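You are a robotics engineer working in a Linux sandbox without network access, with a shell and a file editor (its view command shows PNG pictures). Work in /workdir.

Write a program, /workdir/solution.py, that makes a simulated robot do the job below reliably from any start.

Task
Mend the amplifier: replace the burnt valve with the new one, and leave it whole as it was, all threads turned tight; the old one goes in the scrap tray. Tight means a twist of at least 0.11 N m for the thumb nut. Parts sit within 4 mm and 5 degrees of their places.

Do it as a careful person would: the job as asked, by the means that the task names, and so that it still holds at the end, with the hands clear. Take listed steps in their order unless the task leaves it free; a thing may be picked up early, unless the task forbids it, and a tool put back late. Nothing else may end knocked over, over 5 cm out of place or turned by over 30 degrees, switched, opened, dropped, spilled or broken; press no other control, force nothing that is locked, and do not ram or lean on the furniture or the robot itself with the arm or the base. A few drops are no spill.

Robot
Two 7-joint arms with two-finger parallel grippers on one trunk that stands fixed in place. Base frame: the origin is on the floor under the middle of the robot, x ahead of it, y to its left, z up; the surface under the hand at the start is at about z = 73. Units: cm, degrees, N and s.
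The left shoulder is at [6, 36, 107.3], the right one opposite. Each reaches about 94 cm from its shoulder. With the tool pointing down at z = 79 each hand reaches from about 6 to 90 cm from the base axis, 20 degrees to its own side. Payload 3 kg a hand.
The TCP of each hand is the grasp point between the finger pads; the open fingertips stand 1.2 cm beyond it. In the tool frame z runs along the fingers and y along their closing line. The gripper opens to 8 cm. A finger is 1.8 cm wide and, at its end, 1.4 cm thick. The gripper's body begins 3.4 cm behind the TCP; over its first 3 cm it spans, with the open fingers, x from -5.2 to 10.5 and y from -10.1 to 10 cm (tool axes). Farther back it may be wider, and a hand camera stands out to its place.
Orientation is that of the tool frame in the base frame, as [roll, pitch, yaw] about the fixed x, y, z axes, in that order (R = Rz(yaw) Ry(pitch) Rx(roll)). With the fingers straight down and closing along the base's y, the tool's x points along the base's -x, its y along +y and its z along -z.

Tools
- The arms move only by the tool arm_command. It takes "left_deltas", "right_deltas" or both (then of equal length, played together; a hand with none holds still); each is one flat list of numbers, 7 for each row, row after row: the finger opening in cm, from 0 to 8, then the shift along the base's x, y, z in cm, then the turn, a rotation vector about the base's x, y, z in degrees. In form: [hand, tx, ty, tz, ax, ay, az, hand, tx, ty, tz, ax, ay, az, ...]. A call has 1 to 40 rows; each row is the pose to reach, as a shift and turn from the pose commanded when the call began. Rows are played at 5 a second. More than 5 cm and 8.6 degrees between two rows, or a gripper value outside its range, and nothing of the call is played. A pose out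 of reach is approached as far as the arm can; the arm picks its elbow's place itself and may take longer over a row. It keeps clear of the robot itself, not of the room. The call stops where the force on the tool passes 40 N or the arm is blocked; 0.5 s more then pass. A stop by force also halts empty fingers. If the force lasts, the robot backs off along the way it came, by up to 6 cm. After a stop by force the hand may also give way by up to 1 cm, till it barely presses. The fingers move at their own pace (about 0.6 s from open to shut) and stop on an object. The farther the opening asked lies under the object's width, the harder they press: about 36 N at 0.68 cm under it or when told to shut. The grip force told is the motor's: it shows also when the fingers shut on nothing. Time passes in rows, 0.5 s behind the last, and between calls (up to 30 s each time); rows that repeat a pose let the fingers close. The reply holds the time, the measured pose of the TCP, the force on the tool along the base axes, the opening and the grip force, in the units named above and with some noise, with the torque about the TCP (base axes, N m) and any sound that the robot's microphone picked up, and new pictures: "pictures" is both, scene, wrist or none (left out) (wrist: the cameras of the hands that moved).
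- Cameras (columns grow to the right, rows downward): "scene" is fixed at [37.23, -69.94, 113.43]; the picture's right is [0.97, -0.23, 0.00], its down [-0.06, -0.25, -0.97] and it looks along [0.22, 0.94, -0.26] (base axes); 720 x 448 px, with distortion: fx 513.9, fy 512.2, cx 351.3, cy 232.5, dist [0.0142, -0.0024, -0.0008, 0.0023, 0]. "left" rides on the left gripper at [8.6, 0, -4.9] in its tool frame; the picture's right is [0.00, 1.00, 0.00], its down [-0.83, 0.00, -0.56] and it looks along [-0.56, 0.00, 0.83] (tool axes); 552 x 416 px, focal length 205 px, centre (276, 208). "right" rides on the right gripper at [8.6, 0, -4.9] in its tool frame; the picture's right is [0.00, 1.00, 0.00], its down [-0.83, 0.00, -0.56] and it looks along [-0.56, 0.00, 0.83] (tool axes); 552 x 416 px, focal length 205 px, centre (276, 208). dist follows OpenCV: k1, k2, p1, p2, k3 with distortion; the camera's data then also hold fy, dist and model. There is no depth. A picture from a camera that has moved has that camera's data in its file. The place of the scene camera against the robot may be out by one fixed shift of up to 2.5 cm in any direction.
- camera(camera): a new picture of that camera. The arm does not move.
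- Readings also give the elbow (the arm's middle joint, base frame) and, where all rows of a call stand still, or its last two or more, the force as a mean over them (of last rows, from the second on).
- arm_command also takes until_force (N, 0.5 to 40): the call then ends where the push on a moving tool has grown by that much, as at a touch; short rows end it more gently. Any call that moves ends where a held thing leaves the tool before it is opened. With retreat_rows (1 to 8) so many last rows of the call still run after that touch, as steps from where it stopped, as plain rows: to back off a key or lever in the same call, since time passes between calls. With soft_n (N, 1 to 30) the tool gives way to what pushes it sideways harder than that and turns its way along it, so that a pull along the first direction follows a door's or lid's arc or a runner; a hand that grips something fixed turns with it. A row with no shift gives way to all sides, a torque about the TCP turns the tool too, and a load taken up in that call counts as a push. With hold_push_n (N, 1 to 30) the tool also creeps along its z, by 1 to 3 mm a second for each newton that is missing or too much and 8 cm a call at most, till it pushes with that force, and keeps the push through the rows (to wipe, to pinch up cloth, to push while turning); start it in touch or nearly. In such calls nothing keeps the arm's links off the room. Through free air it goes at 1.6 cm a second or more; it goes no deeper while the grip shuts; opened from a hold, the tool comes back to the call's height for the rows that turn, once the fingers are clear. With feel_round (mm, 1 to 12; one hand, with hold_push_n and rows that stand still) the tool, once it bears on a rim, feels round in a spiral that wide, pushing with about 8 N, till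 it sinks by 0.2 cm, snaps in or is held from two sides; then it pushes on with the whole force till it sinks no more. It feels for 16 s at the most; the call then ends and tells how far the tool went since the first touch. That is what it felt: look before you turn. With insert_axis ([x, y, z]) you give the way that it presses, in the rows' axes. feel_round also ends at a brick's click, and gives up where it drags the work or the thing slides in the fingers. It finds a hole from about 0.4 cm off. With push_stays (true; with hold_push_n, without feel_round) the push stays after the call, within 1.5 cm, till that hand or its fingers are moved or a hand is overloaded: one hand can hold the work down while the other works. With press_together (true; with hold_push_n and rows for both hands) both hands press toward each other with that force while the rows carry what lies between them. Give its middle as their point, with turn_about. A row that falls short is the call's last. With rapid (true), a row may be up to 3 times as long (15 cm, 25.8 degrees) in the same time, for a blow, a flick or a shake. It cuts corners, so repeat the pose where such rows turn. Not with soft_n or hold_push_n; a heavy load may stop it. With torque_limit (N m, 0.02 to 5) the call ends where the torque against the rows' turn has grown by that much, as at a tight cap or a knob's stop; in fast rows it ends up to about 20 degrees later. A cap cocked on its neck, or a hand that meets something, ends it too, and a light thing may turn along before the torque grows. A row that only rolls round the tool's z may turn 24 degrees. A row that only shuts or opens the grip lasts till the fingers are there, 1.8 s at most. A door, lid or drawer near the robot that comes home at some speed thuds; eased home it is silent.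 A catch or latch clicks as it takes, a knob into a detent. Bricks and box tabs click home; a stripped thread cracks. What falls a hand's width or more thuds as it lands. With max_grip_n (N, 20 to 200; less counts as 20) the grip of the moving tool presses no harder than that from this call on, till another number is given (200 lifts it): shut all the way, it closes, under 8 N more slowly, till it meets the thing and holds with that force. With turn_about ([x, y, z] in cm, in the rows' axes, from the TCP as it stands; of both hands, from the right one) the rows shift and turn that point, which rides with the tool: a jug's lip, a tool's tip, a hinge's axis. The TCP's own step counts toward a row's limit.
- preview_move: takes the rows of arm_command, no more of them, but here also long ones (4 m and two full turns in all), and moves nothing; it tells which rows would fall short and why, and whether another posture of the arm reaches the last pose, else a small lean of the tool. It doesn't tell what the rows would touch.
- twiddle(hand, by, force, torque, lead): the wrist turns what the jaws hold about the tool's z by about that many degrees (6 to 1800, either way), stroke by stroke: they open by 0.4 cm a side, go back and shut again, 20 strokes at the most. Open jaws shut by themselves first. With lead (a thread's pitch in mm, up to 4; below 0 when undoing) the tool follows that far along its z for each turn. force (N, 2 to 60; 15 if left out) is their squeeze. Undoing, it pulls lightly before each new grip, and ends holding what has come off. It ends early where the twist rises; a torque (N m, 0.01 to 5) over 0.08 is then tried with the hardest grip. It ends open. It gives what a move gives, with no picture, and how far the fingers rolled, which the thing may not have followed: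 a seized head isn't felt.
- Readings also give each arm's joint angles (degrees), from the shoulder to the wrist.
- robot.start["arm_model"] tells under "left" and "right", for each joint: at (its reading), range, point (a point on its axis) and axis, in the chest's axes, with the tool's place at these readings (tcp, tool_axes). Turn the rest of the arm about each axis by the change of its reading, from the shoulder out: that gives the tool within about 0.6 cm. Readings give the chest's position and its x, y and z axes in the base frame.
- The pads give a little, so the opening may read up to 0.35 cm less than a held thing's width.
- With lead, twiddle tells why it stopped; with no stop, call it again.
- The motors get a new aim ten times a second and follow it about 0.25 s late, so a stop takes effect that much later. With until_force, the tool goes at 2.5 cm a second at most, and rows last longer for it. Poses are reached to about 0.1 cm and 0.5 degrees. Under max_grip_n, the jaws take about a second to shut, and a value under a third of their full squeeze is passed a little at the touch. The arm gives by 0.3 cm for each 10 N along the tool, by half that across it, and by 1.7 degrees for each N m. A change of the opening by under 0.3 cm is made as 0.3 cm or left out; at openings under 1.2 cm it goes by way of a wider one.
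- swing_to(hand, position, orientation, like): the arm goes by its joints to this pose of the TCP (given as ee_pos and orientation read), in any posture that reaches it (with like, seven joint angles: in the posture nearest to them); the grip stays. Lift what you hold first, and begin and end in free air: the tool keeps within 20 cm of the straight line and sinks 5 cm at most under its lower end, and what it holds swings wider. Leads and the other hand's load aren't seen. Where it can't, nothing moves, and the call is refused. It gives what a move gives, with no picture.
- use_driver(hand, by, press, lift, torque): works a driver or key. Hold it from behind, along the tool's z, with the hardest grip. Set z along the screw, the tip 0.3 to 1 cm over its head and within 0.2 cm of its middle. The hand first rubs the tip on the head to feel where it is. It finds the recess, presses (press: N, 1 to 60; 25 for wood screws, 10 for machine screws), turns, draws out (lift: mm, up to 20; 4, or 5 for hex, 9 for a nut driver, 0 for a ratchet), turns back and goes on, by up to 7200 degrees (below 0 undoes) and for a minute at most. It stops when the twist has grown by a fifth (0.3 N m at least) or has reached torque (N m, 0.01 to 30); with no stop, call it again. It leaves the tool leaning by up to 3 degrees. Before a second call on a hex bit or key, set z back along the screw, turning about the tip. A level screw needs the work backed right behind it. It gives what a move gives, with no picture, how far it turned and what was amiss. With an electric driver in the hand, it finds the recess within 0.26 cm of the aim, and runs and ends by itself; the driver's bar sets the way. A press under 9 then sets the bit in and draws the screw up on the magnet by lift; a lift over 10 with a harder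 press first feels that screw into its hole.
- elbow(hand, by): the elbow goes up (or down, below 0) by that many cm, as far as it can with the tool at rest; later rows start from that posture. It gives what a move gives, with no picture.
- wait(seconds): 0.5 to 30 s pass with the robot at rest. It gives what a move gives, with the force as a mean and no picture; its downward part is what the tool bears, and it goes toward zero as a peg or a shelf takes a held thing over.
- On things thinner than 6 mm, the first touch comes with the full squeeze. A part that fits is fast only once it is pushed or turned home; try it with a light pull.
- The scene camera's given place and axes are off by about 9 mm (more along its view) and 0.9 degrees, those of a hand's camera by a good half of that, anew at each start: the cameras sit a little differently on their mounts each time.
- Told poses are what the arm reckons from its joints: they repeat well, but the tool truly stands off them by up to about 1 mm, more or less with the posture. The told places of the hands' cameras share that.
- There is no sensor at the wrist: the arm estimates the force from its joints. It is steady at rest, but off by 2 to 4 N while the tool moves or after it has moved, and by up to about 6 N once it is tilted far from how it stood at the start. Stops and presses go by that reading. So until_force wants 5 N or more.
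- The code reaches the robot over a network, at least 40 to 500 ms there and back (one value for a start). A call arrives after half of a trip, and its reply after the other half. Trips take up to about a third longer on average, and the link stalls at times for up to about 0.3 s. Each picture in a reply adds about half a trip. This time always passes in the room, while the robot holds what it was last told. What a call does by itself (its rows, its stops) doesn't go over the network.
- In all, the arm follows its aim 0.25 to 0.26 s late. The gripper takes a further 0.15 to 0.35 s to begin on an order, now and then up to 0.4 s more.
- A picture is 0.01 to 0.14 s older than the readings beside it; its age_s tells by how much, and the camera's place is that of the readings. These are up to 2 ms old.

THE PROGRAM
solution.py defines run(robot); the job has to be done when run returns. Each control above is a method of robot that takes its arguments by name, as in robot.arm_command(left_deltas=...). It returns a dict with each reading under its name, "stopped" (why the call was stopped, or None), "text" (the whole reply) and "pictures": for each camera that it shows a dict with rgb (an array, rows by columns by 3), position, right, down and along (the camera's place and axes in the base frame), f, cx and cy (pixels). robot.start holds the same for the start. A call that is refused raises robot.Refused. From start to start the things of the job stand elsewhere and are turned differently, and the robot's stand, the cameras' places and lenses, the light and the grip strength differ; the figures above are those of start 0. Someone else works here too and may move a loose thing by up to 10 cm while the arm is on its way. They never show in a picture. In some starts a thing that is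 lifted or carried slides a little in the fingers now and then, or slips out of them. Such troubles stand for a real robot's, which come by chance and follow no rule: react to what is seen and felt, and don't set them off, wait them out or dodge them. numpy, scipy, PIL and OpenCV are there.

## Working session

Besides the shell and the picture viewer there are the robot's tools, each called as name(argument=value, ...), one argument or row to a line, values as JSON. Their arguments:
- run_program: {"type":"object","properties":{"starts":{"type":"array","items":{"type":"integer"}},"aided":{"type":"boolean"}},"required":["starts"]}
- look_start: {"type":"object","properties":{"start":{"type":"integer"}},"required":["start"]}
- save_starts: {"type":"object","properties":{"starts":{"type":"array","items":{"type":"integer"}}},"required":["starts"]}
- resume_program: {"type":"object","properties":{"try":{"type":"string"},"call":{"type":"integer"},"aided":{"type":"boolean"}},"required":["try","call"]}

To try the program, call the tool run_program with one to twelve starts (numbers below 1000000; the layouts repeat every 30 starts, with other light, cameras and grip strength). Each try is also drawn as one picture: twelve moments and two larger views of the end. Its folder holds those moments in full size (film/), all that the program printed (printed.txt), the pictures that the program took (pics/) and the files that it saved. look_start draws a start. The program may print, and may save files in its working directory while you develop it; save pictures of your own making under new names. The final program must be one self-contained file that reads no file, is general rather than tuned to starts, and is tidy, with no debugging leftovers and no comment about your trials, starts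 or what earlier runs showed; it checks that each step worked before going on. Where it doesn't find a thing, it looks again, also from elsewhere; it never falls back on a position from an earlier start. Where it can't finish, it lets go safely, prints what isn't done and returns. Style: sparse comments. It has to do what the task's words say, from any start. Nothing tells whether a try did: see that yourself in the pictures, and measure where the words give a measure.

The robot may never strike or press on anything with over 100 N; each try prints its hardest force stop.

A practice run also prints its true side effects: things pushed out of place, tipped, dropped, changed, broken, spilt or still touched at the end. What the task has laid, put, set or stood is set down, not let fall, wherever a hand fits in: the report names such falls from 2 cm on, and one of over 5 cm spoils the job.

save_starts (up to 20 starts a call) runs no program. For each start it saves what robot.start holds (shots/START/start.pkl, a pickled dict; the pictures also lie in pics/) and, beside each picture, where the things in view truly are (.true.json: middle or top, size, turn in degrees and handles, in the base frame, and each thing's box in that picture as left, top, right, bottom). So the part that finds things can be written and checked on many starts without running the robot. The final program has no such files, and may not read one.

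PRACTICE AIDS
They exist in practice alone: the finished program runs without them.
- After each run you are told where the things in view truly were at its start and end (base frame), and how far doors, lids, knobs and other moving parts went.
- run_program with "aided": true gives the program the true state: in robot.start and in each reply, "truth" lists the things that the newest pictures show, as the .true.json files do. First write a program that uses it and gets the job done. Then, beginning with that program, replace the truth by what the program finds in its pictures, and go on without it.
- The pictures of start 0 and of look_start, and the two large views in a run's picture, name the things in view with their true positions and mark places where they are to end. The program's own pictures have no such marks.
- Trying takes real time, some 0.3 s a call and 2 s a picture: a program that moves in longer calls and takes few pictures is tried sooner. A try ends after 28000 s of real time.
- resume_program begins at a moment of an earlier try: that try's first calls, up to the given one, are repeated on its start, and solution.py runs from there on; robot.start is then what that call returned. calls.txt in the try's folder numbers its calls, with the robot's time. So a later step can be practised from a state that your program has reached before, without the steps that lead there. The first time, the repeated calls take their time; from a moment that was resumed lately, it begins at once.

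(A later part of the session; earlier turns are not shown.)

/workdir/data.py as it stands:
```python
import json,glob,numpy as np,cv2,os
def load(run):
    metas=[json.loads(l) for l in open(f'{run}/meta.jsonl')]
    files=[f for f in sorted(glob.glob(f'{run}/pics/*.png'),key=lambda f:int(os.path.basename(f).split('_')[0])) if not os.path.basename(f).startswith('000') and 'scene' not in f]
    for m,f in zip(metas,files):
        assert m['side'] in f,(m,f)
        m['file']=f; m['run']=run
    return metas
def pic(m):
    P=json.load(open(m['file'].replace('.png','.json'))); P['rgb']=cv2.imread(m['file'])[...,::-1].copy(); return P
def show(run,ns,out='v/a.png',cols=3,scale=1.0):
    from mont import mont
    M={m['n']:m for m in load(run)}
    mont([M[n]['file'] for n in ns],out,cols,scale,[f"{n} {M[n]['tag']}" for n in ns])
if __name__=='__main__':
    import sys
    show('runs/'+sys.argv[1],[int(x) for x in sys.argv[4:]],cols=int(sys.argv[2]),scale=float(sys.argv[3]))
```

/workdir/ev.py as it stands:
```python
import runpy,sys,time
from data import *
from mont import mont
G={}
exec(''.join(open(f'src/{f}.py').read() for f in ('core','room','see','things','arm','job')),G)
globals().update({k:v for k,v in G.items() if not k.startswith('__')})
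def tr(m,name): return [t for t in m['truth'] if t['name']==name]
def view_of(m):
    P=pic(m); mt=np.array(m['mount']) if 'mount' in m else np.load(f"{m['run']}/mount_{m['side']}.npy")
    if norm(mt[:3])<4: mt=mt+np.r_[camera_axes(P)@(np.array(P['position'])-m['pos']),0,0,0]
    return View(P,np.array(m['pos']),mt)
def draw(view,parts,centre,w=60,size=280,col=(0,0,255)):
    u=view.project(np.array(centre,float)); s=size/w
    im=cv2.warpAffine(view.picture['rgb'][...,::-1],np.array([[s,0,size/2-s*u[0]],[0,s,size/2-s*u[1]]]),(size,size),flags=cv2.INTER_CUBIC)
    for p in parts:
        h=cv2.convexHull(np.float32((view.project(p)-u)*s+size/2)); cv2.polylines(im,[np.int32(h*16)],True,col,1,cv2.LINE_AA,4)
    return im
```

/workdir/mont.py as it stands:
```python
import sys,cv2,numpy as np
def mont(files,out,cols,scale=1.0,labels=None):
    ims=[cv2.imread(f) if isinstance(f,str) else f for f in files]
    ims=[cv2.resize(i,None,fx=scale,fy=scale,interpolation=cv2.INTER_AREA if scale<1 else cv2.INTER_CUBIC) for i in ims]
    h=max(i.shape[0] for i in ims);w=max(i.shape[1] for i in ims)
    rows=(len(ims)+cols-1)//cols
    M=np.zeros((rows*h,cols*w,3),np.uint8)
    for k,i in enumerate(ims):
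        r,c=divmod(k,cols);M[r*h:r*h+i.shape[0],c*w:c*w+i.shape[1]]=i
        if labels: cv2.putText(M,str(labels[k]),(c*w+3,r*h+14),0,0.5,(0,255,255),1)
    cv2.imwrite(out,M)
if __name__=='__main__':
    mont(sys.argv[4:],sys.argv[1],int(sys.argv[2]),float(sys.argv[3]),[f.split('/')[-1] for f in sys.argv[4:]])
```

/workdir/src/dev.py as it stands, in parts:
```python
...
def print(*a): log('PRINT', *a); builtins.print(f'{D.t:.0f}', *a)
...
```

```bash
cd /workdir && cat lg2.py && cat src/dev.py && python3 lg2.py 056_start140 880 1010 | cut -c1-220 | head -70
```

```text
# python3 lg2.py RUN_startS t0 t1 -> compact log
import sys,re
for l in open(f'runs/{sys.argv[1]}/log.txt'):
    try: t=float(l.split()[0])
    except: print(l.rstrip()); continue
    if not float(sys.argv[2])<=t<=float(sys.argv[3]) or any(w in l for w in ('torque grew','check_amp','ARMED','firm','heard','again','preview','POSTURE',' hold ',' find ')): continue
    l=re.sub(r'\s+',' ',l).replace('PRINT Setback:','!').replace('thumb nut','nut').replace(', ',',')
    print(l[:150])


# ---- development logging ----
import json, time, traceback, builtins, pickle, sys
LOG = open('log.txt', 'w'); META = open('meta.jsonl', 'w')
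class D: t = 0.0; n = 0; truth = []; calls = 0; job = None; pv = 0; step = -1
def log(*a): builtins.print(f'{D.t:6.0f} c{D.calls}', *a, file=LOG, flush=True)
def print(*a): log('PRINT', *a); builtins.print(f'{D.t:.0f}', *a)
def r1(x, k=2): return np.round(np.array(x, float), k).tolist()
def tru(name, p):
    name = {'new valve': 'valve'}.get(name, name)
    T = [t for t in D.truth if t['name'] == name and 'centre' in t]
    return min(T, key=lambda t: norm(np.array(t['centre']) - p)) if T else None
class Spy:
    def __init__(s, robot):
        s.r = robot; s.start = dict(robot.start); s.Refused = robot.Refused
        if 'STATES' in globals():
            P = dict(rgb=np.zeros((8, 8, 3), np.uint8), position=np.zeros(3), right=X, down=Y, along=UP); s.start['pictures'] = dict(left=P, right=P)
    def __getattr__(s, name):
        def call(**k):
            D.calls += 1
            try: r = getattr(s.r, name)(**k)
            except s.Refused as e: log('REFUSED', name, str(e)[:200]); raise
            D.t = r.get('time_s', D.t)
            side = k.get('hand') or ('left' if 'left_deltas' in k else 'right')
            heard = [l for l in r['text'].split('\n') if l.startswith('heard')]
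            if heard: log('  ', heard)
            D.grip = r.get(side + '_gripper_force')
            if r.get('stopped'): log('   stop', side, r.get(side + '_ee_pos'), r['stopped'][r['stopped'].find(':') + 2:][:70].replace('the force on the tool changed by as much as was asked; the commanded p', 'touch'))
            if name == 'twiddle': log('   twiddle', r['text'][r['text'].find('fingers rolled'):].replace('\n', '; ')[:150], r[side + '_ee_pos'])
            if name == 'preview_move' and (D.pv < 2 or 'every row' not in r['text']): D.pv += 1; log('   preview', r['text'][:130].replace('\n', '; '), sorted(r) if D.pv == 1 else '')
            if name in ('swing_to',): log('   swing', k['hand'])
            if name == 'camera':
                D.n += 1; D.truth = r.get('truth', [])
                A = getattr(D.job, k['camera'], None)
                if A:
                    f = sys._getframe(1); tag = []
                    while f and len(tag) < 3:
                        if f.f_code.co_name not in ('look', 'w', 'call'): tag.append(f.f_code.co_name)
                        f = f.f_back
                    builtins.print(json.dumps(dict(n=D.n, call=D.calls, tag='<'.join(tag), side=A.side, pos=A.pos.tolist(), rot=A.rot.tolist(), gap=A.gap, q=A.joints, mount=A.mount.tolist(),
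                        amp=A.amp and [*A.amp.xy, A.amp.yaw], load=A.load and A.load.part.name, lpose=A.load and A.load.pose.tolist(), fitted=[p.fitted for p in D.job.nuts + [D.job.cage]], truth=D.truth)), file=META, flush=True)
            return r
        return call
def wrap_fn(cls, name, after=None, before=None):
    old = getattr(cls, name)
    def w(self, *a, **k):
        try: before and before(self, *a, **k)
        except Exception as e: log('LOGBUG', name, repr(e))
        out = old(self, *a, **k)
        try: after and after(self, out, *a, **k)
        except Exception as e: log('LOGBUG', name, repr(e))
        return out
    setattr(cls, name, w)
def lname(look): return next((k for k, v in globals().items() if v is look), '?')
def said(name, seen):
    if not seen: return 'none'
    t = tru(name, seen.pos)
    s = f'{lname(seen.look)} {r1(seen.pos)} yaw {seen.place.yaw:.1f} share {seen.share:.2f}'
    return s + (f" | err {r1(seen.pos[:2] - t['centre'][:2])} z {t['centre'][2]} yaw {t['yaw']} tilt {t['tilt']}" if t else '')
NAMES = dict(CAGE='valve cage', DAMPER='valve damper', TRAY='scrap tray', VALVE='valve', BURNT='burnt valve')
def parts(j): return j.nuts + [j.cage, j.damper, j.burnt, j.valve, j.tray]
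def pl(p): return p and [*map(float, p.xy), p.yaw]
def state(j):
    S = dict(call=D.calls, t=D.t, step=D.step, socket=j.socket, arms=[[A.mount.tolist(), pl(A.amp), A.opening] for A in (j.left, j.right)],
             parts=[[p.fitted, None if p.near is None else list(map(float, p.near)), pl(p.berth), float(p.yaw), p.astray] for p in parts(j)])
    with open('state.jsonl', 'a') as f: f.write(json.dumps(S) + '\n')
def restore(j, S):
    P = lambda x: x and Place(x, x[2])
    j.socket = S['socket']; D.step = S['step'] - 1
    for A, (m, a, o) in zip((j.left, j.right), S['arms']): A.mount, A.amp, A.opening = np.array(m), P(a), o
    for p, (f, n, b, y, *a) in zip(parts(j), S['parts']): p.fitted, p.near, p.berth, p.yaw, p.astray = f, n and np.array(n), P(b), y, a[0] if a else p is j.cage and 'ASTRAY' in globals()
    steps = j.steps()[S['step']:]; j.steps = lambda: steps
def at_step(j, step, *w):
    D.step += 1; log('STEP', D.step, *[getattr(x, 'name', getattr(x, 'side', '')) for x in w]); state(j)
wrap_fn(Job, 'attempt', before=at_step)
wrap_fn(Job, 'settle', after=lambda j, o: state(j))
wrap_fn(Job, 'calibrate', after=lambda j, o, A: log('  mount', r1(A.mount), 'amp', r1([*A.amp.xy, A.amp.yaw]), (tru('valve cage', 0) or {}).get('centre')))
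wrap_fn(Job, 'find', after=lambda j, o, p: log(f'  #{D.n} find', o[0].side, said(p.name, o[2])))
wrap_fn(Job, 'find_fallen', after=lambda j, o, p: log(f'  #{D.n} fallen', o[0].side, said(p.name, o[2]), 'up', r1(o[2].pose[:3, 2]), 'x', r1(o[2].pose[:3, 0])))
wrap_fn(Part, 'spot_anyhow', after=lambda p, o, *a: log(f'  #{D.n} anyhow', r1(o.pos, 1), round(o.share, 2)))
wrap_fn(Job, 'turn_over', after=lambda j, o: log('  turned over', j.right.joints))
wrap_fn(Job, 'drag_clear', after=lambda j, o, p, A, *a: log('  dragged', p.name, r1(A.pos), r1(p.near)))
wrap_fn(Job, 'slide_clear', after=lambda j, o, p, A, *a: log('  slid', p.name, r1(A.pos), r1(A.rot[:, 1]), r1(p.near)))
wrap_fn(Job, 'inspect', after=lambda j, o, *a: log(f'  #{D.n} inspect', [L is o.look for L in RESTING_NUTS].index(True), said('thumb nut', o)))
wrap_fn(Job, 'free_place', after=lambda j, o, A, l, *a: log(f'  #{D.n} berth', r1(o.xy, 1), o.yaw))
wrap_fn(Sighting, 'again', after=lambda s, o, v: log(f'  #{D.n} again', said(NAMES.get(lname(s.look), 'thumb nut'), o)))
def after_hold(j, o, A, v):
    l = A.load
    if not l or not l.look.slack: return
    t = tru(l.part.name, A.pos)
    ang = lambda P: round(float(np.degrees(np.arctan2(P[0, 2], -P[2, 2]))), 1)
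    log(f'  #{D.n} hold', 'SLID' if o else '', 'pose', r1(l.pose[:3, 3]), ang(l.pose), 'now', D.held is not None and (r1((inv(A.pose) @ D.held)[:3, 3]), ang(inv(A.pose) @ D.held)),
        *(['| true', r1(A.rot.T @ (t['centre'] - A.pos)), 'tilt', t['tilt']] if t else []))
wrap_fn(TumbledCage, 'held', after=lambda s, o, v, p: (setattr(D, 'held', o), log('  swing', r1(Rotation.from_matrix((inv(p) @ o)[:3, :3]).as_rotvec(degrees=True)), 'up', r1(o[:3, 2]), r1(s.BOX.likeness(v, o[None, :3, 3], o[None, :3, :3])))))
wrap_fn(CageLook, 'held', after=lambda s, o, v, p: setattr(D, 'held', o))
wrap_fn(Look, 'held', after=lambda s, o, v, p: setattr(D, 'held', o))
wrap_fn(Job, 'check_hold', after=after_hold)
def after_move(A, o, *a, **k):
    if not o and differ(A.pose, frame(A.aim, A.aim_rot), 0.3, 1.2): log('   resid', A.side, r1(A.pos - A.aim), r1(Rotation.from_matrix(A.rot @ A.aim_rot.T).as_rotvec(degrees=True), 1), r1(A.aim, 0), 'q', A.joints)
wrap_fn(Arm, 'move', after=after_move)
def after_go(A, o, *a, **k):
    c = A.contorted()
    if c != getattr(A, 'was', False) and c: log('   POSTURE', A.side, c, r1(A.pos, 0), A.joints)
    A.was = c
wrap_fn(Arm, 'play', after=after_go)
wrap_fn(Arm, 'firm_stroke', after=lambda A, o, ax: log('  firm', o, 'after', round(wrap(heading(A.stroke_start(-1, ax)[:, 1]) - heading(A.rot[:, 1]) - 150) + 150), 'gap', A.gap, 'grip', D.grip))
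wrap_fn(Arm, 'touch', after=lambda A, o, *a, **k: o is None and sys._getframe(2).f_code.co_name not in ('unscrew',) and log('   no touch', r1(A.pos)))
wrap_fn(Arm, 'release', before=lambda A, o: sys._getframe(2).f_code.co_name == 'grip' and log('  bad grip', A.gap))
wrap_fn(Arm, 'grip', after=lambda A, o, l: log('  grip', A.side, l.part.name, A.gap, D.grip, r1(A.pos), 'handy' if l.grasp.handy else (r1(l.grasp.pose[:3, 3], 1), 'z', r1(A.rot[:, 2]), 'turn', round(np.degrees(Rotation.from_matrix(l.grasp.turn).magnitude())))))
_search = search
def search(view, marks, *a, **k):
    out = _search(view, marks, *a, **k)
    f = sys._getframe(1).f_code.co_name
    if f in ('check_amp', 'rough_amp', 'set_on_stud'): log(f'  #{D.n}', f, r1(out[0].xy - a[0][:2]), round(out[0].yaw, 1), 'alike', round(out[1], 2))
    return out
_fit = fit
def fit(*a, **k):
    out = _fit(*a, **k); f = sys._getframe(1)
    if f.f_code.co_name == 'set_on_stud': log('   stud fit', r1(out[0] - f.f_locals['axis'][:2]), round(out[1], 2))
    return out
_run = run
def run(robot):
    init = Job.__init__
    def new(self, r):
        D.job = self; init(self, r)
        if 'STATES' in globals():
            S = STATES[min(STATES, key=lambda t: abs(t - r.start['time_s']))]; D.calls = S['call']; D.t = r.start['time_s']; restore(self, S)
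    Job.__init__ = new
    try: (globals().get('experiment') or _run)(Spy(robot))
    except Exception: log(traceback.format_exc()); builtins.print(traceback.format_exc()[-150:])
    log('END', 'cpu', round(time.process_time()))
_finish = Job.finish
def finish(self):
    if self.right.amp and D.truth: self.check_amp(self.right); log('  NUTS', [(t['yaw'], t['centre'][2]) for t in D.truth if t['name'] == 'thumb nut'])
    _finish(self)
Job.finish = finish
 894 c407 swing left 
 910 c418 #80 inspect 0 NUT [67.02,29.7,73.88] yaw 0.0 share 0.79 | err [0.02,-0.0] z 73.6 yaw 79.0 tilt 0 
 921 c422 swing left 
 924 c427 #81 berth [47.6,31.5] -90.0 
 941 c435 grip left nut 1.82 41.4 [66.77,29.87,74.71] ([-0.2,0.1,1.6],'z',[0.64,-0.37,-0.67],'turn',0) 
 946 c438 resid left [9.32,-0.97,-0.02] [10.2,-1.8,45.0] [48.0,32.0,79.0] q [138.8,-56.1,-143.9,100.0,-164.0,-32.9,-107.3] 
 947 c439 resid left [9.05,-1.03,-0.02] [10.2,-1.9,44.5] [48.0,32.0,79.0] q [138.6,-56.0,-143.8,100.5,-164.2,-32.9,-107.6] 
 947 c439 ! the left hand did not get where it was sent 
 952 c442 resid left [-0.13,-0.06,-15.12] [0.2,-0.4,-0.0] [57.0,31.0,96.0] q [137.8,-53.3,-142.8,102.2,-163.8,-33.2,-107.0] 
 953 c443 resid left [-0.23,-0.19,-13.37] [0.1,-1.1,0.6] [57.0,31.0,96.0] q [136.4,-50.9,-141.3,104.1,-163.1,-33.0,-106.6] 
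 953 c443 ! the left hand did not get where it was sent 
 959 c446 resid left [-0.14,-0.15,-11.53] [0.2,-0.4,0.6] [57.0,30.0,96.0] q [135.4,-48.1,-140.1,105.9,-162.4,-33.1,-105.7] 
 959 c447 resid left [-0.3,-0.2,-10.48] [0.5,-0.8,1.0] [57.0,30.0,96.0] q [134.6,-46.3,-139.2,107.2,-161.9,-32.7,-105.3] 
 959 c447 ! the left hand did not get where it was sent 
 965 c450 resid left [-0.16,-0.13,-8.85] [-0.3,-0.6,0.4] [56.0,30.0,96.0] q [132.4,-44.7,-136.3,108.5,-163.1,-32.7,-103.2] 
 966 c451 resid left [-0.27,-0.23,-8.09] [-0.0,-1.1,0.4] [56.0,30.0,96.0] q [131.7,-43.5,-135.5,109.3,-162.8,-32.7,-103.1] 
 966 c451 ! the left hand did not get where it was sent 
 971 c454 resid left [-0.07,-0.12,-6.57] [0.3,-0.5,0.6] [56.0,30.0,96.0] q [130.8,-41.2,-134.4,110.3,-162.1,-32.9,-102.3] 
 972 c455 resid left [-0.17,-0.18,-5.85] [0.2,-0.4,0.6] [56.0,30.0,96.0] q [130.5,-40.3,-134.0,110.5,-161.8,-33.4,-102.0] 
 972 c455 ! the left hand did not get where it was sent 
 977 c458 resid left [-0.11,-0.07,-4.95] [-0.2,-0.7,0.5] [56.0,30.0,96.0] q [128.3,-39.7,-131.2,111.4,-163.0,-32.9,-100.3] 
 978 c459 resid left [-0.19,-0.07,-4.25] [-0.1,-1.0,0.9] [56.0,30.0,96.0] q [127.6,-38.6,-130.5,112.0,-162.5,-32.8,-100.1] 
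 978 c459 ! the left hand did not get where it was sent 
 978 c459 PRINT FAILED on 
 978 c459 STEP 8 
 979 c460 resid left [-0.14,-0.17,-3.01] [0.2,-0.5,0.5] [56.0,30.0,96.0] q [126.5,-36.6,-129.2,113.0,-161.7,-32.9,-99.6] 
 980 c461 resid left [-0.21,-0.21,-2.34] [0.1,-0.9,0.4] [56.0,30.0,96.0] q [124.7,-36.6,-126.8,113.2,-163.5,-32.8,-97.8] 
 980 c462 resid left [-0.14,-0.14,-13.31] [0.2,-0.4,0.6] [55.0,30.0,108.0] q [123.6,-34.9,-125.6,114.0,-162.6,-32.9,-97.4] 
 981 c463 resid left [-0.25,-0.25,-12.3] [0.1,-1.1,0.6] [55.0,30.0,108.0] q [122.1,-33.8,-124.0,114.6,-161.9,-33.1,-97.8] 
 981 c464 REFUSED swing_to it found no way there; nothing moved 
 981 c464 ! it found no way there; nothing moved 
 988 c468 resid left [2.48,-2.1,-1.15] [-40.2,17.4,99.5] [53.0,31.0,97.0] q [122.1,-32.7,-123.5,115.0,-163.0,-32.7,-98.8] 
 988 c469 resid left [2.3,-2.18,-1.16] [-39.1,15.0,96.0] [53.0,31.0,97.0] q [122.9,-31.8,-123.5,115.0,-164.8,-32.8,-100.3] 
 988 c469 ! the left hand did not get where it was sent 
 994 c472 resid left [2.15,-2.1,-1.27] [-38.3,12.8,93.2] [53.0,31.0,97.0] q [123.6,-30.6,-124.3,115.4,-164.8,-32.6,-103.2] 
 995 c473 resid left [2.02,-2.1,-1.24] [-37.2,10.6,89.7] [53.0,31.0,97.0] q [125.1,-29.2,-125.7,115.5,-164.7,-32.7,-106.5] 
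 995 c473 ! the left hand did not get where it was sent 
 1001 c477 resid left [1.79,-2.13,-1.18] [-36.3,8.6,86.9] [53.0,31.0,97.0] q [125.5,-27.9,-125.9,116.1,-164.8,-32.4,-109.0] 
 1002 c478 resid left [1.68,-2.09,-1.2] [-35.0,6.8,83.4] [53.0,31.0,97.0] q [127.3,-26.6,-127.7,116.0,-164.8,-32.9,-112.1] 
 1002 c478 ! the left hand did not get where it was sent 
 1008 c482 resid left [1.44,-2.09,-1.15] [-34.1,4.7,80.4] [53.0,31.0,97.0] q [127.9,-25.2,-128.1,116.8,-164.8,-32.4,-114.9] 
 1009 c483 resid left [1.31,-2.1,-1.23] [-33.0,3.2,77.2] [53.0,31.0,97.0] q [129.2,-24.3,-129.4,117.0,-164.8,-32.5,-118.0] 
 1009 c483 ! the left hand did not get where it was sent 
```

```bash
cd /workdir && python3 lg2.py 056_start140 1010 5000 | cut -c1-170 | awk 'NR<12 || NR%8==0' | head -50; grep -n POSTURE runs/056_start140/log.txt | cut -c1-200; grep -c POSTURE runs/05[0-6]*/log.txt | grep -v ':0'
```

```text
 1015 c487 resid left [1.16,-2.04,-1.12] [-31.8,1.4,73.9] [53.0,31.0,97.0] q [130.8,-22.9,-130.9,117.2,-164.8,-32.6,-120.9] 
 1016 c488 resid left [1.02,-2.05,-1.27] [-30.4,0.1,70.9] [53.0,31.0,97.0] q [133.0,-21.8,-133.0,117.3,-164.8,-32.7,-123.6] 
 1016 c488 ! the left hand did not get where it was sent 
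 1022 c492 resid left [0.94,-2.05,-1.08] [-30.0,-0.8,69.6] [53.0,31.0,97.0] q [133.4,-21.0,-133.3,117.6,-164.8,-32.6,-124.5] 
 1023 c493 resid left [0.78,-2.05,-1.2] [-28.9,-2.1,66.3] [53.0,31.0,97.0] q [134.9,-20.2,-134.7,117.9,-164.8,-32.5,-127.7] 
 1023 c493 ! the left hand did not get where it was sent 
 1029 c497 resid left [0.68,-1.99,-1.08] [-28.4,-2.5,65.3] [53.0,31.0,97.0] q [135.7,-19.8,-135.5,117.8,-164.8,-32.9,-128.6] 
 1030 c498 resid left [0.47,-1.94,-1.3] [-27.0,-3.9,61.6] [53.0,31.0,97.0] q [138.0,-18.8,-137.8,118.3,-164.8,-32.6,-132.0] 
 1030 c498 ! the left hand did not get where it was sent 
 1036 c502 resid left [0.5,-1.99,-1.06] [-27.0,-4.3,61.0] [53.0,31.0,97.0] q [137.6,-18.4,-137.3,118.4,-164.8,-32.6,-132.5] 
 1037 c503 resid left [0.32,-1.9,-1.16] [-25.4,-5.6,57.6] [53.0,31.0,97.0] q [140.6,-17.3,-140.2,118.7,-164.8,-32.6,-135.6] 
 1051 c511 resid left [0.11,-1.92,-1.09] [-24.0,-6.7,54.4] [53.0,31.0,97.0] q [144.0,-16.0,-143.5,119.0,-164.6,-32.8,-138.6] 
27:   242 c99    POSTURE right True [58.0, -3.0, 96.0] [-53.5, 98.8, 89.6, 121.7, -76.4, 50.5, -209.0]
36:   295 c132    POSTURE left True [61.0, 18.0, 96.0] [-46.8, 35.9, 71.5, 116.0, -40.8, 58.5, -103.3]
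39:   372 c151    POSTURE left True [61.0, 32.0, 92.0] [-43.9, 19.3, 49.2, 125.0, -21.0, 44.3, -25.7]
43:   380 c155    POSTURE left True [61.0, 32.0, 96.0] [-47.0, 14.8, 52.9, 124.1, -15.8, 48.2, -29.2]
81:   670 c298    POSTURE left True [68.0, 28.0, 98.0] [-56.3, 33.2, 71.6, 131.1, 45.1, -12.3, -79.3]
95:   764 c348    POSTURE left True [67.0, 30.0, 98.0] [-64.1, 32.4, 74.9, 136.8, 32.6, -12.0, -69.2]
102:   797 c365    POSTURE left True [66.0, 30.0, 98.0] [-64.0, 32.7, 74.9, 136.7, 33.5, -12.0, -69.8]
109:   834 c382    POSTURE left True [67.0, 30.0, 98.0] [-63.5, 32.6, 75.0, 136.6, 35.2, -12.9, -71.2]
116:   871 c399    POSTURE left True [66.0, 30.0, 98.0] [-64.4, 33.0, 75.6, 136.7, 34.8, -12.5, -71.2]
123:   908 c416    POSTURE left True [67.0, 30.0, 98.0] [-64.2, 33.2, 76.0, 136.2, 37.6, -12.3, -73.7]
127:   933 c428    POSTURE left True [64.0, 31.0, 96.0] [100.8, -55.8, -106.4, 129.4, -103.0, 12.1, -141.6]
runs/050_start101/log.txt:10
runs/050_start47/log.txt:2
runs/050_start83/log.txt:31
runs/050_start90/log.txt:4
runs/051_start101/log.txt:9
runs/051_start132/log.txt:23
runs/051_start47/log.txt:10
runs/051_start58/log.txt:3
runs/051_start73/log.txt:13
runs/051_start83/log.txt:10
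runs/051_start90/log.txt:18
runs/051_start95/log.txt:9
runs/052_start55/log.txt:21
runs/052_start56/log.txt:54
runs/052_start57/log.txt:27
runs/052_start59/log.txt:26
runs/052_start60/log.txt:9
runs/052_start61/log.txt:9
runs/052_start83/log.txt:20
runs/052_start90/log.txt:14
runs/053_start25/log.txt:2
runs/053_start55/log.txt:3
runs/053_start85/log.txt:1
runs/054_start134/log.txt:24
runs/054_start57/log.txt:19
runs/054_start59/log.txt:5
runs/054_start83/log.txt:28
runs/055_start135/log.txt:8
runs/055_start136/log.txt:12
runs/055_start137/log.txt:2
runs/055_start138/log.txt:9
runs/055_start83/log.txt:10
runs/056_start132/log.txt:11
runs/056_start139/log.txt:10
runs/056_start140/log.txt:11
runs/056_start141/log.txt:12
runs/056_start142/log.txt:6
runs/056_start47/log.txt:13
runs/056_start58/log.txt:7
runs/056_start73/log.txt:25
```

```bash
cd /workdir && python3 - <<'E'
import pickle,glob
s=pickle.load(open(glob.glob('shots/0/start.pkl')[0],'rb'))
m=s['arm_model']
for side in ('left',):
    print(m[side].keys() if isinstance(m[side],dict) else type(m[side]))
    print(m[side])
E
cat t48.py | head -50; cat inj.py; cat e21.py
```

```text
dict_keys(['at', 'range', 'point', 'axis', 'slides', 'tcp', 'tool_axes'])
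{'at': [10.5, -22.06, 7.84, 125.51, 3.06, 76.41, 17.08], 'range': [[-164.0, 164.0], [-99.0, 99.0], [-164.0, 164.0], [6.0, 174.0], [-164.0, 164.0], [-33.0, 179.0], [-209.0, 119.0]], 'point': [[6.0, 36.0, 0.0], [6.0, 36.0, 0.0], [-5.67, 38.16, 29.29], [1.57, 35.68, 32.36], [38.98, 23.74, 31.32], [38.98, 23.74, 31.32], [47.38, 21.15, 20.62]], 'axis': [[0.0, 0.0, -1.0], [0.1823, 0.9832, 0.0], [0.3693, -0.0685, -0.9268], [0.3049, 0.951, 0.0512], [-0.9291, 0.2852, 0.2354], [0.2933, 0.956, -0.0007], [0.0007, 0.0005, 1.0]], 'slides': [False, False, False, False, False, False, False], 'tcp': [47.38, 21.15, 10.62], 'tool_axes': [[-1.0, -0.0005, 0.0007], [-0.0005, 1.0, -0.0005], [-0.0007, -0.0005, -1.0]]}
from ev import *
import pickle,re
S=pickle.load(open('shots/0/start.pkl','rb'))
def fk(side,q):
    A=S['arm_model'][side]; T=np.eye(4)
    for a,p,ax,qq in zip(A['at'],A['point'],A['axis'],q):
        T=T@frame(np.array(p),spin(np.array(ax)/norm(ax),qq-a))@frame(-np.array(p))
    T=T@frame(A['tcp'],np.array(A['tool_axes']).T); T[2,3]+=107.3; return T
def wrist(side,pos,rot,k=1.0):
    sg=1 if side=='left' else -1
    w=pos-20*rot[:,2]-[6,36*sg,107.3]
    f=w/norm(w)-k*UP*np.sqrt(max(0,1-(norm(w)/82)**2))
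    f/=norm(f)
    n=np.cross(rot[:,2],f)@rot
    return wrap(np.degrees(np.arctan2(-n[0],-n[1]))+45)-45, np.degrees(np.arccos(f@rot[:,2]))
def old(side,pos,rot):
    sg=1 if side=='left' else -1
    return wrap(sg*(heading(rot[:,1])-90-heading(pos[:2]-[6,36*sg]))+45)-45
if __name__=='__main__':
    R=[]
    for run in glob.glob('runs/05[01]_*')+glob.glob('runs/045_*'):
        for l in open(run+'/meta.jsonl'):
            m=json.loads(l); R.append((m['side'],np.array(m['pos']),np.array(m['rot']),m['q']))
    print(len(R))
    for s,q in (('right',[127.5,98.6,-62.9,145.9,143.4,43.0,-209.1]),('left',[-37.6,87.5,92.9,106.2,-86.8,92.1,-208.7])):
        T=fk(s,q); print(T[:3,3].round(1),T[:3,2].round(2),'old',old(s,*split(T)),'new',wrist(s,*split(T)))
    for side in ('left','right'):
      for name,sel in (('vert',lambda r:r[2][2,2]<-.99),('tilt',lambda r:r[2][2,2]>=-.99)):
        Q=[r for r in R if r[0]==side and sel(r)]
        for k in (.6,1.,1.4):
            e=np.array([[wrap(old(*r[:3])-r[3][6]),wrap(wrist(*r[:3],k)[0]-r[3][6]),wrap(-wrist(*r[:3],k)[0]-r[3][6]),wrist(*r[:3],k)[1]-r[3][5]] for r in Q])
            print(side,name,len(Q),k,np.percentile(e,(5,50,95),axis=0).T.round(0).tolist())

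# ---- practice only: drop injection ----
class I: plan = {}; gone = 0.0; at = None; rng = np.random.default_rng(); last = None
def arm_drop(A, o, load):
    todo = I.plan.get(load.part.name)
    I.gone, I.at = 0.0, None
    if todo and todo[0][0](A):
        I.at = I.rng.uniform(*todo[0][1]); log('  ARMED', load.part.name, round(I.at, 1))
wrap_fn(Arm, 'grip', after=arm_drop)
_play = Arm.play
def play(A, poses, **k):
    if A.load and I.at is not None:
        p = A.aim
        for i, (_, q, _r) in enumerate(poses):
            I.gone += norm(q - p); p = q
            if I.gone > I.at:
                load, A.load, I.at = A.load, None, None; I.plan[load.part.name].pop(0)
                wide = load.grasp.width + 2.5
                rest = (poses[i:] + [poses[-1]] * 3)[:3]
                _play(A, poses[:i] + [(wide, q, r) for _, q, r in rest])
                load.part.near, load.part.astray, I.last = A.pos, True, load.part
                log('  DROPPED', load.part.name, r1(A.pos, 1), 'local', r1(A.amp.local(A.pos), 1))
                raise Setback(f"the {load.part.name} slipped out of the fingers")
    return _play(A, poses, **k)
Arm.play = play
def experiment(robot):
    job = Job(robot)
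    job.attempt(job.calibrate, job.left); job.attempt(job.calibrate, job.right)
    for nut in job.nuts[::-1]:
        I.plan['thumb nut'] = [(lambda A: True, (2.5, 17))]
        if not job.attempt(job.take_off, nut): print('FAILED off'); break
    else:
      for nut in job.nuts:
        I.plan['thumb nut'] = [(lambda A: A.load.grasp.handy, (4, 22))] * (I.rng.random() < 0.6)
        if not job.attempt(job.screw_on, nut): print('FAILED on'); break
    job.attempt(job.finish)
```

```bash
cd /workdir && python3 lg2.py 056_start140 590 945 | cut -c1-150 | grep -v swing | head -50; echo ------; python3 lg2.py 056_start47 0 5000 | cut -c1-170 | grep -v swing | head -90
```

```text
 654 c286 no touch [55.8,17.87,91.42] 
 655 c287 STEP 7 nut 
 671 c300 #54 inspect 3 ? [68.42,27.45,73.98] yaw 315.0 share 0.68 | err [0.22,-0.15] z 74.0 yaw 42.0 tilt 90 
 689 c306 stop left [67.52,28.09,76.1] touch 
 696 c309 dragged nut [63.41,35.02,77.84] [64.42,34.38,73.98] 
 696 c309 ! the nut lay where no hand could grasp it 
 719 c326 #59 inspect 2 ? [67.53,28.61,74.0] yaw 308.5 share 0.81 | err [0.03,0.01] z 73.8 yaw 63.0 tilt 53 
 733 c330 stop left [67.64,28.59,76.23] touch 
 742 c333 dragged nut [57.18,34.54,78.05] [57.14,34.61,74.0] 
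 742 c333 ! the nut lay where no hand could grasp it 
 765 c350 #64 inspect 0 NUT [67.0,29.71,73.88] yaw 0.0 share 0.80 | err [-0.0,0.01] z 73.6 yaw 79.0 tilt 0 
 765 c350 dragged nut [66.47,29.82,82.52] [66.7,29.66,73.8] 
 765 c350 ! the nut lay where no hand could grasp it 
 799 c367 #68 inspect 0 NUT [67.0,29.71,73.88] yaw 0.0 share 0.80 | err [-0.0,0.01] z 73.6 yaw 79.0 tilt 0 
 799 c367 dragged nut [66.49,29.76,82.51] [66.7,29.66,73.8] 
 799 c367 ! the nut lay where no hand could grasp it 
 837 c384 #72 inspect 0 NUT [67.01,29.73,73.88] yaw 0.0 share 0.80 | err [0.01,0.03] z 73.6 yaw 79.0 tilt 0 
 837 c384 dragged nut [66.53,29.8,82.58] [66.76,29.73,73.8] 
 837 c384 ! the nut lay where no hand could grasp it 
 874 c401 #76 inspect 0 NUT [67.01,29.7,73.88] yaw 0.0 share 0.80 | err [0.01,0.0] z 73.6 yaw 79.0 tilt 0 
 874 c401 dragged nut [66.44,30.0,82.58] [66.71,29.75,73.8] 
 874 c401 ! the nut lay where no hand could grasp it 
 910 c418 #80 inspect 0 NUT [67.02,29.7,73.88] yaw 0.0 share 0.79 | err [0.02,-0.0] z 73.6 yaw 79.0 tilt 0 
 924 c427 #81 berth [47.6,31.5] -90.0 
 941 c435 grip left nut 1.82 41.4 [66.77,29.87,74.71] ([-0.2,0.1,1.6],'z',[0.64,-0.37,-0.67],'turn',0) 
------
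 0 c0 STEP 0 left 
 4 c3 #1 rough_amp [2.05,8.61] 0.0 alike 0.87 
 18 c15 mount [0.13,-4.55,-9.02,0.24,-0.47,-0.44] amp [63.61,14.13,0.02] [63.6,14.0,85.5] 
 18 c15 STEP 1 right 
 27 c18 #8 rough_amp [1.47,8.19] -1.3 alike 0.83 
 40 c30 mount [0.8,-4.06,-9.78,-0.14,0.3,0.01] amp [63.6,14.05,-0.06] [63.6,14.0,85.5] 
 40 c30 STEP 2 nut 
 46 c33 #15 berth [52.6,-8.4] 45.0 
 123 c52 grip right nut 1.89 40.4 [66.38,5.26,90.8] handy 
 128 c55 DROPPED nut [66.2,-6.2,92.4] local [2.6,-20.3,92.4] 
 128 c55 ! the nut slipped out of the fingers 
 137 c61 STEP 3 nut 
 139 c65 #18 berth [47.0,-8.4] 45.0 
 218 c84 grip right nut 1.89 39.7 [60.81,5.29,90.8] handy 
 223 c87 DROPPED nut [64.4,-3.9,92.5] local [0.8,-17.9,92.5] 
 223 c87 ! the nut slipped out of the fingers 
 233 c93 STEP 4 nut 
 239 c97 #21 berth [52.6,36.6] -45.0 
 318 c116 grip left nut 1.83 40.2 [66.42,22.92,90.78] handy 
 323 c119 DROPPED nut [66.2,36.7,92.4] local [2.6,22.6,92.4] 
 323 c119 ! the nut slipped out of the fingers 
 336 c127 STEP 5 nut 
 338 c131 #24 berth [48.5,36.6] 0.0 
 418 c150 grip left nut 1.83 40.3 [60.79,22.93,90.77] handy 
 422 c153 DROPPED nut [63.5,29.8,92.4] local [-0.1,15.7,92.4] 
 422 c153 ! the nut slipped out of the fingers 
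 432 c161 STEP 6 nut 
 447 c172 #31 inspect 1 ? [65.97,42.17,73.42] yaw 0.0 share 0.82 
 451 c177 #32 berth [47.0,36.6] 45.0 
 462 c184 grip left nut 1.86 40.2 [66.06,41.99,74.58] ([0.1,-0.2,1.6],'z',[0.21,-0.36,-0.91],'turn',73) 
 473 c189 stop left [48.14,36.26,74.52] touch 
 489 c201 #37 inspect 0 NUT [49.16,36.24,73.88] yaw 0.0 share 0.82 | err [0.06,0.04] z 73.6 yaw 43.0 tilt 0 
 498 c208 ! the nut is no longer where it was seen 
 521 c225 #44 inspect 0 NUT [56.27,32.68,73.88] yaw 0.0 share 0.80 | err [-0.03,-0.02] z 73.6 yaw 30.0 tilt 0 
 534 c234 grip left nut 1.83 40.4 [56.33,32.75,74.41] handy 
 538 c237 DROPPED nut [66.2,36.7,78.8] local [2.6,22.6,78.8] 
 538 c237 ! the nut slipped out of the fingers 
 560 c252 #50 inspect 0 NUT [64.47,36.04,73.88] yaw 0.0 share 0.79 | err [0.07,0.14] z 73.6 yaw 29.0 tilt 0 
 573 c261 grip left nut 1.89 40.1 [64.44,35.97,74.42] handy 
 581 c267 #53 set_on_stud [0.05,-0.2] 0.0 alike 0.78 
 581 c267 stud fit [0.0,-0.02] 0.88 
 585 c269 stop left [60.81,22.92,90.81] touch 
 672 c293 no touch [60.83,22.95,91.44] 
 673 c294 STEP 7 nut 
 686 c305 #57 inspect 0 NUT [66.44,33.18,73.88] yaw 0.0 share 0.81 | err [0.04,0.08] z 73.6 yaw -78.0 tilt 0 
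 700 c315 grip left nut 1.83 40.1 [66.43,33.13,74.44] handy 
 708 c321 #60 set_on_stud [0.04,-0.12] 0.0 alike 0.83 
 708 c321 stud fit [0.01,0.01] 0.94 
 712 c323 stop left [66.39,22.88,90.84] touch 
 797 c347 no touch [66.41,22.92,91.42] 
 798 c348 STEP 8 nut 
 820 c358 resid right [-0.03,-0.01,0.01] [-0.4,2.6,-2.9] [63.0,-1.0,96.0] q [-45.3,98.8,91.5,109.8,-74.2,52.2,-209.1] 
 820 c359 resid right [-0.13,0.09,0.0] [-0.7,2.3,-3.0] [63.0,-1.0,96.0] q [-45.3,98.5,91.4,110.1,-74.6,51.9,-208.8] 
 821 c360 resid right [-0.31,0.14,10.14] [-1.0,2.5,-4.0] [63.0,-1.0,83.0] q [-45.6,99.3,87.9,110.3,-76.8,49.0,-208.4] 
 822 c361 resid right [-0.43,0.21,9.11] [-1.2,2.0,-4.1] [63.0,-1.0,83.0] q [-45.7,99.4,86.7,110.5,-77.8,48.0,-208.5] 
 822 c361 ! the right hand did not get where it was sent 
 966 c442 ! what looked like a nut is not one,or has moved 
 1018 c477 ! what looked like a nut is not one,or has moved 
 1126 c540 #128 inspect 0 NUT [63.14,-0.83,73.88] yaw 0.0 share 0.67 | err [0.04,0.17] z 73.6 yaw -83.0 tilt 0 
 1126 c540 dragged nut [64.05,1.22,88.65] [64.09,1.13,80.1] 
 1126 c540 ! the nut lay where no hand could grasp it 
 1188 c580 resid right [0.13,-0.04,12.99] [0.0,0.4,-0.1] [30.0,-34.0,82.0] q [-51.7,-98.7,67.0,173.7,67.8,101.3,-75.7] 
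 1189 c581 resid right [0.24,-0.09,12.47] [0.0,0.4,-0.2] [30.0,-34.0,82.0] q [-51.8,-98.8,68.5,173.9,69.2,101.2,-75.9] 
 1189 c581 ! the right hand did not get where it was sent 
 1240 c614 ! what looked like a nut is not one,or has moved 
 1345 c676 ! the nut is not to be found 
 1379 c695 resid right [0.25,0.14,8.06] [-0.1,0.3,0.1] [30.0,-27.0,82.0] q [-36.5,-98.8,81.4,173.7,82.2,99.8,-75.4] 
 1380 c696 resid right [0.35,0.12,7.18] [-0.2,0.5,0.2] [30.0,-27.0,82.0] q [-36.5,-98.7,83.9,173.7,84.4,99.6,-75.4] 
 1380 c696 ! the right hand did not get where it was sent 
 1418 c717 #190 inspect 0 NUT [63.14,-0.9,73.88] yaw 0.0 share 0.72 | err [0.04,0.1] z 73.6 yaw -83.0 tilt 0 
 1418 c717 dragged nut [63.07,-1.1,82.57] [62.94,-0.85,73.8] 
 1418 c717 ! the nut lay where no hand could grasp it 
 1448 c732 #194 inspect 0 NUT [63.18,-0.95,73.88] yaw 0.0 share 0.71 | err [0.08,0.05] z 73.6 yaw -83.0 tilt 0 
 1448 c732 dragged nut [63.0,-1.13,82.56] [63.03,-0.95,73.8] 
 1448 c732 ! the nut lay where no hand could grasp it 
 1478 c747 #198 inspect 0 NUT [63.13,-0.95,73.88] yaw 0.0 share 0.71 | err [0.03,0.05] z 73.6 yaw -83.0 tilt 0 
 1478 c747 dragged nut [63.04,-1.25,82.62] [62.98,-0.95,73.8] 
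 1478 c747 ! the nut lay where no hand could grasp it 
 1509 c762 #202 inspect 0 NUT [63.14,-0.92,73.88] yaw 0.0 share 0.70 | err [0.04,0.08] z 73.6 yaw -83.0 tilt 0 
 1509 c762 dragged nut [62.92,-1.36,82.52] [62.99,-1.12,73.8] 
 1509 c762 ! the nut lay where no hand could grasp it 
 1509 c762 PRINT FAILED on 
 1509 c762 STEP 9 
 1519 c765 NUTS [(-6.0,89.5),(-80.0,89.5),(-83.0,73.6),(-90.0,73.6)] 
 1529 c769 END cpu 73 
```

```bash
cd /workdir && cat t50.py && cat ev.py && grep -n "preview" runs/056_start140/log.txt | cut -c1-220 | head -20
```

```text
# replay plan_grasp offline on logged views: RUN n_first n_views
from ev import *
class Stop(Exception): pass
def replay(run,n0):
    M={m['n']:m for m in load('runs/'+run)}; m=M[n0]
    J=Job.__new__(Job); arms={}
    for side in ('left','right'):
        A=Arm.__new__(Arm); A.side=side; A.sign=1 if side=='left' else -1; A.shoulder=np.array([6,36*A.sign]); A.amp=Place(m['amp'],m['amp'][2]); A.load=None; arms[side]=A
    A=arms[m['side']]; J.left,J.right=arms['left'],arms['right']
    J.nuts=[Part('n',ANY_NUT,NUT_BODY,A,(x,y,0,PLATE)) for x,y,_ in sorted(STUDS,key=lambda s:-s[1])]; J.cage=Part('c',CAGE,CAGE_BODY,A,(0,0,-90,79.2)); J.tray=None
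    for p,f in zip(J.nuts,m['fitted']): p.fitted=f
    J.decoys=[]; J.convincing=.6; k=[n0]
    def look(): k[0]+=1; return view_of(M[min(k[0],n0+2)])
    A.look=look; A.reaches=lambda *a:True; A.travel=lambda *a: log.append(a); log=[]; J.use=lambda a:a
    def touch(z): raise Stop
    A.touch=touch
    return J,A,view_of(m),next(p for p in J.nuts if not p.fitted),log
for run,n,c in (('051_start132',51,(71.3,-13.6)),('051_start47',55,(69.1,-7.1)),('051_start47',31,(66.3,-1.5)),('051_start47',64,(66.3,-7.6)),('051_start73',47,(53.4,-10.7)),('051_start132',165,(57.3,-14.5))):
    J,A,v,nut,log=replay(run,n); t=time.time()
    seen=J.spot(A,v,nut,level(c,74),2.5); print(run,n,seen.pos.round(2),seen.floor)
    for tries in (0,1):
        J,A,v,nut,log=replay(run,n); nut.tried=[np.eye(4)]*2*tries
        try:
            s,g=J.plan_grasp(nut,A,[v],seen); P=s.hand_pose(g); print('   grasp',s.pos.round(2),round(s.share,2),g.cost,P[:3,3].round(2),P[:3,2].round(2),P[:3,1].round(2))
        except Stop as e:
            import traceback; f=[f for f,_ in traceback.walk_tb(e.__traceback__) if f.f_code.co_name=='drag_clear'][0].f_locals
            print('   drag',f['top'].round(2),f['pos'].round(2),f['rot'][:,1].round(2),f['shift'].round(1),round(clearance(f['obstacles'],carry(frame(f['pos'],f['rot']),hand(0))),2))
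        except Setback as e: print('   ',e)
    print('   t',round(time.time()-t,1))
import runpy,sys,time
from data import *
from mont import mont
G={}
exec(''.join(open(f'src/{f}.py').read() for f in ('core','room','see','things','arm','job')),G)
globals().update({k:v for k,v in G.items() if not k.startswith('__')})
def tr(m,name): return [t for t in m['truth'] if t['name']==name]
def view_of(m):
    P=pic(m); mt=np.array(m['mount']) if 'mount' in m else np.load(f"{m['run']}/mount_{m['side']}.npy")
    if norm(mt[:3])<4: mt=mt+np.r_[camera_axes(P)@(np.array(P['position'])-m['pos']),0,0,0]
    return View(P,np.array(m['pos']),mt)
def draw(view,parts,centre,w=60,size=280,col=(0,0,255)):
    u=view.project(np.array(centre,float)); s=size/w
    im=cv2.warpAffine(view.picture['rgb'][...,::-1],np.array([[s,0,size/2-s*u[0]],[0,s,size/2-s*u[1]]]),(size,size),flags=cv2.INTER_CUBIC)
    for p in parts:
        h=cv2.convexHull(np.float32((view.project(p)-u)*s+size/2)); cv2.polylines(im,[np.int32(h*16)],True,col,1,cv2.LINE_AA,4)
    return im
8:    44 c33    preview every row is in reach ['every row is in reach', 'pictures', 'stopped', 'text', 'truth']
18:   138 c65    preview every row is in reach 
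```

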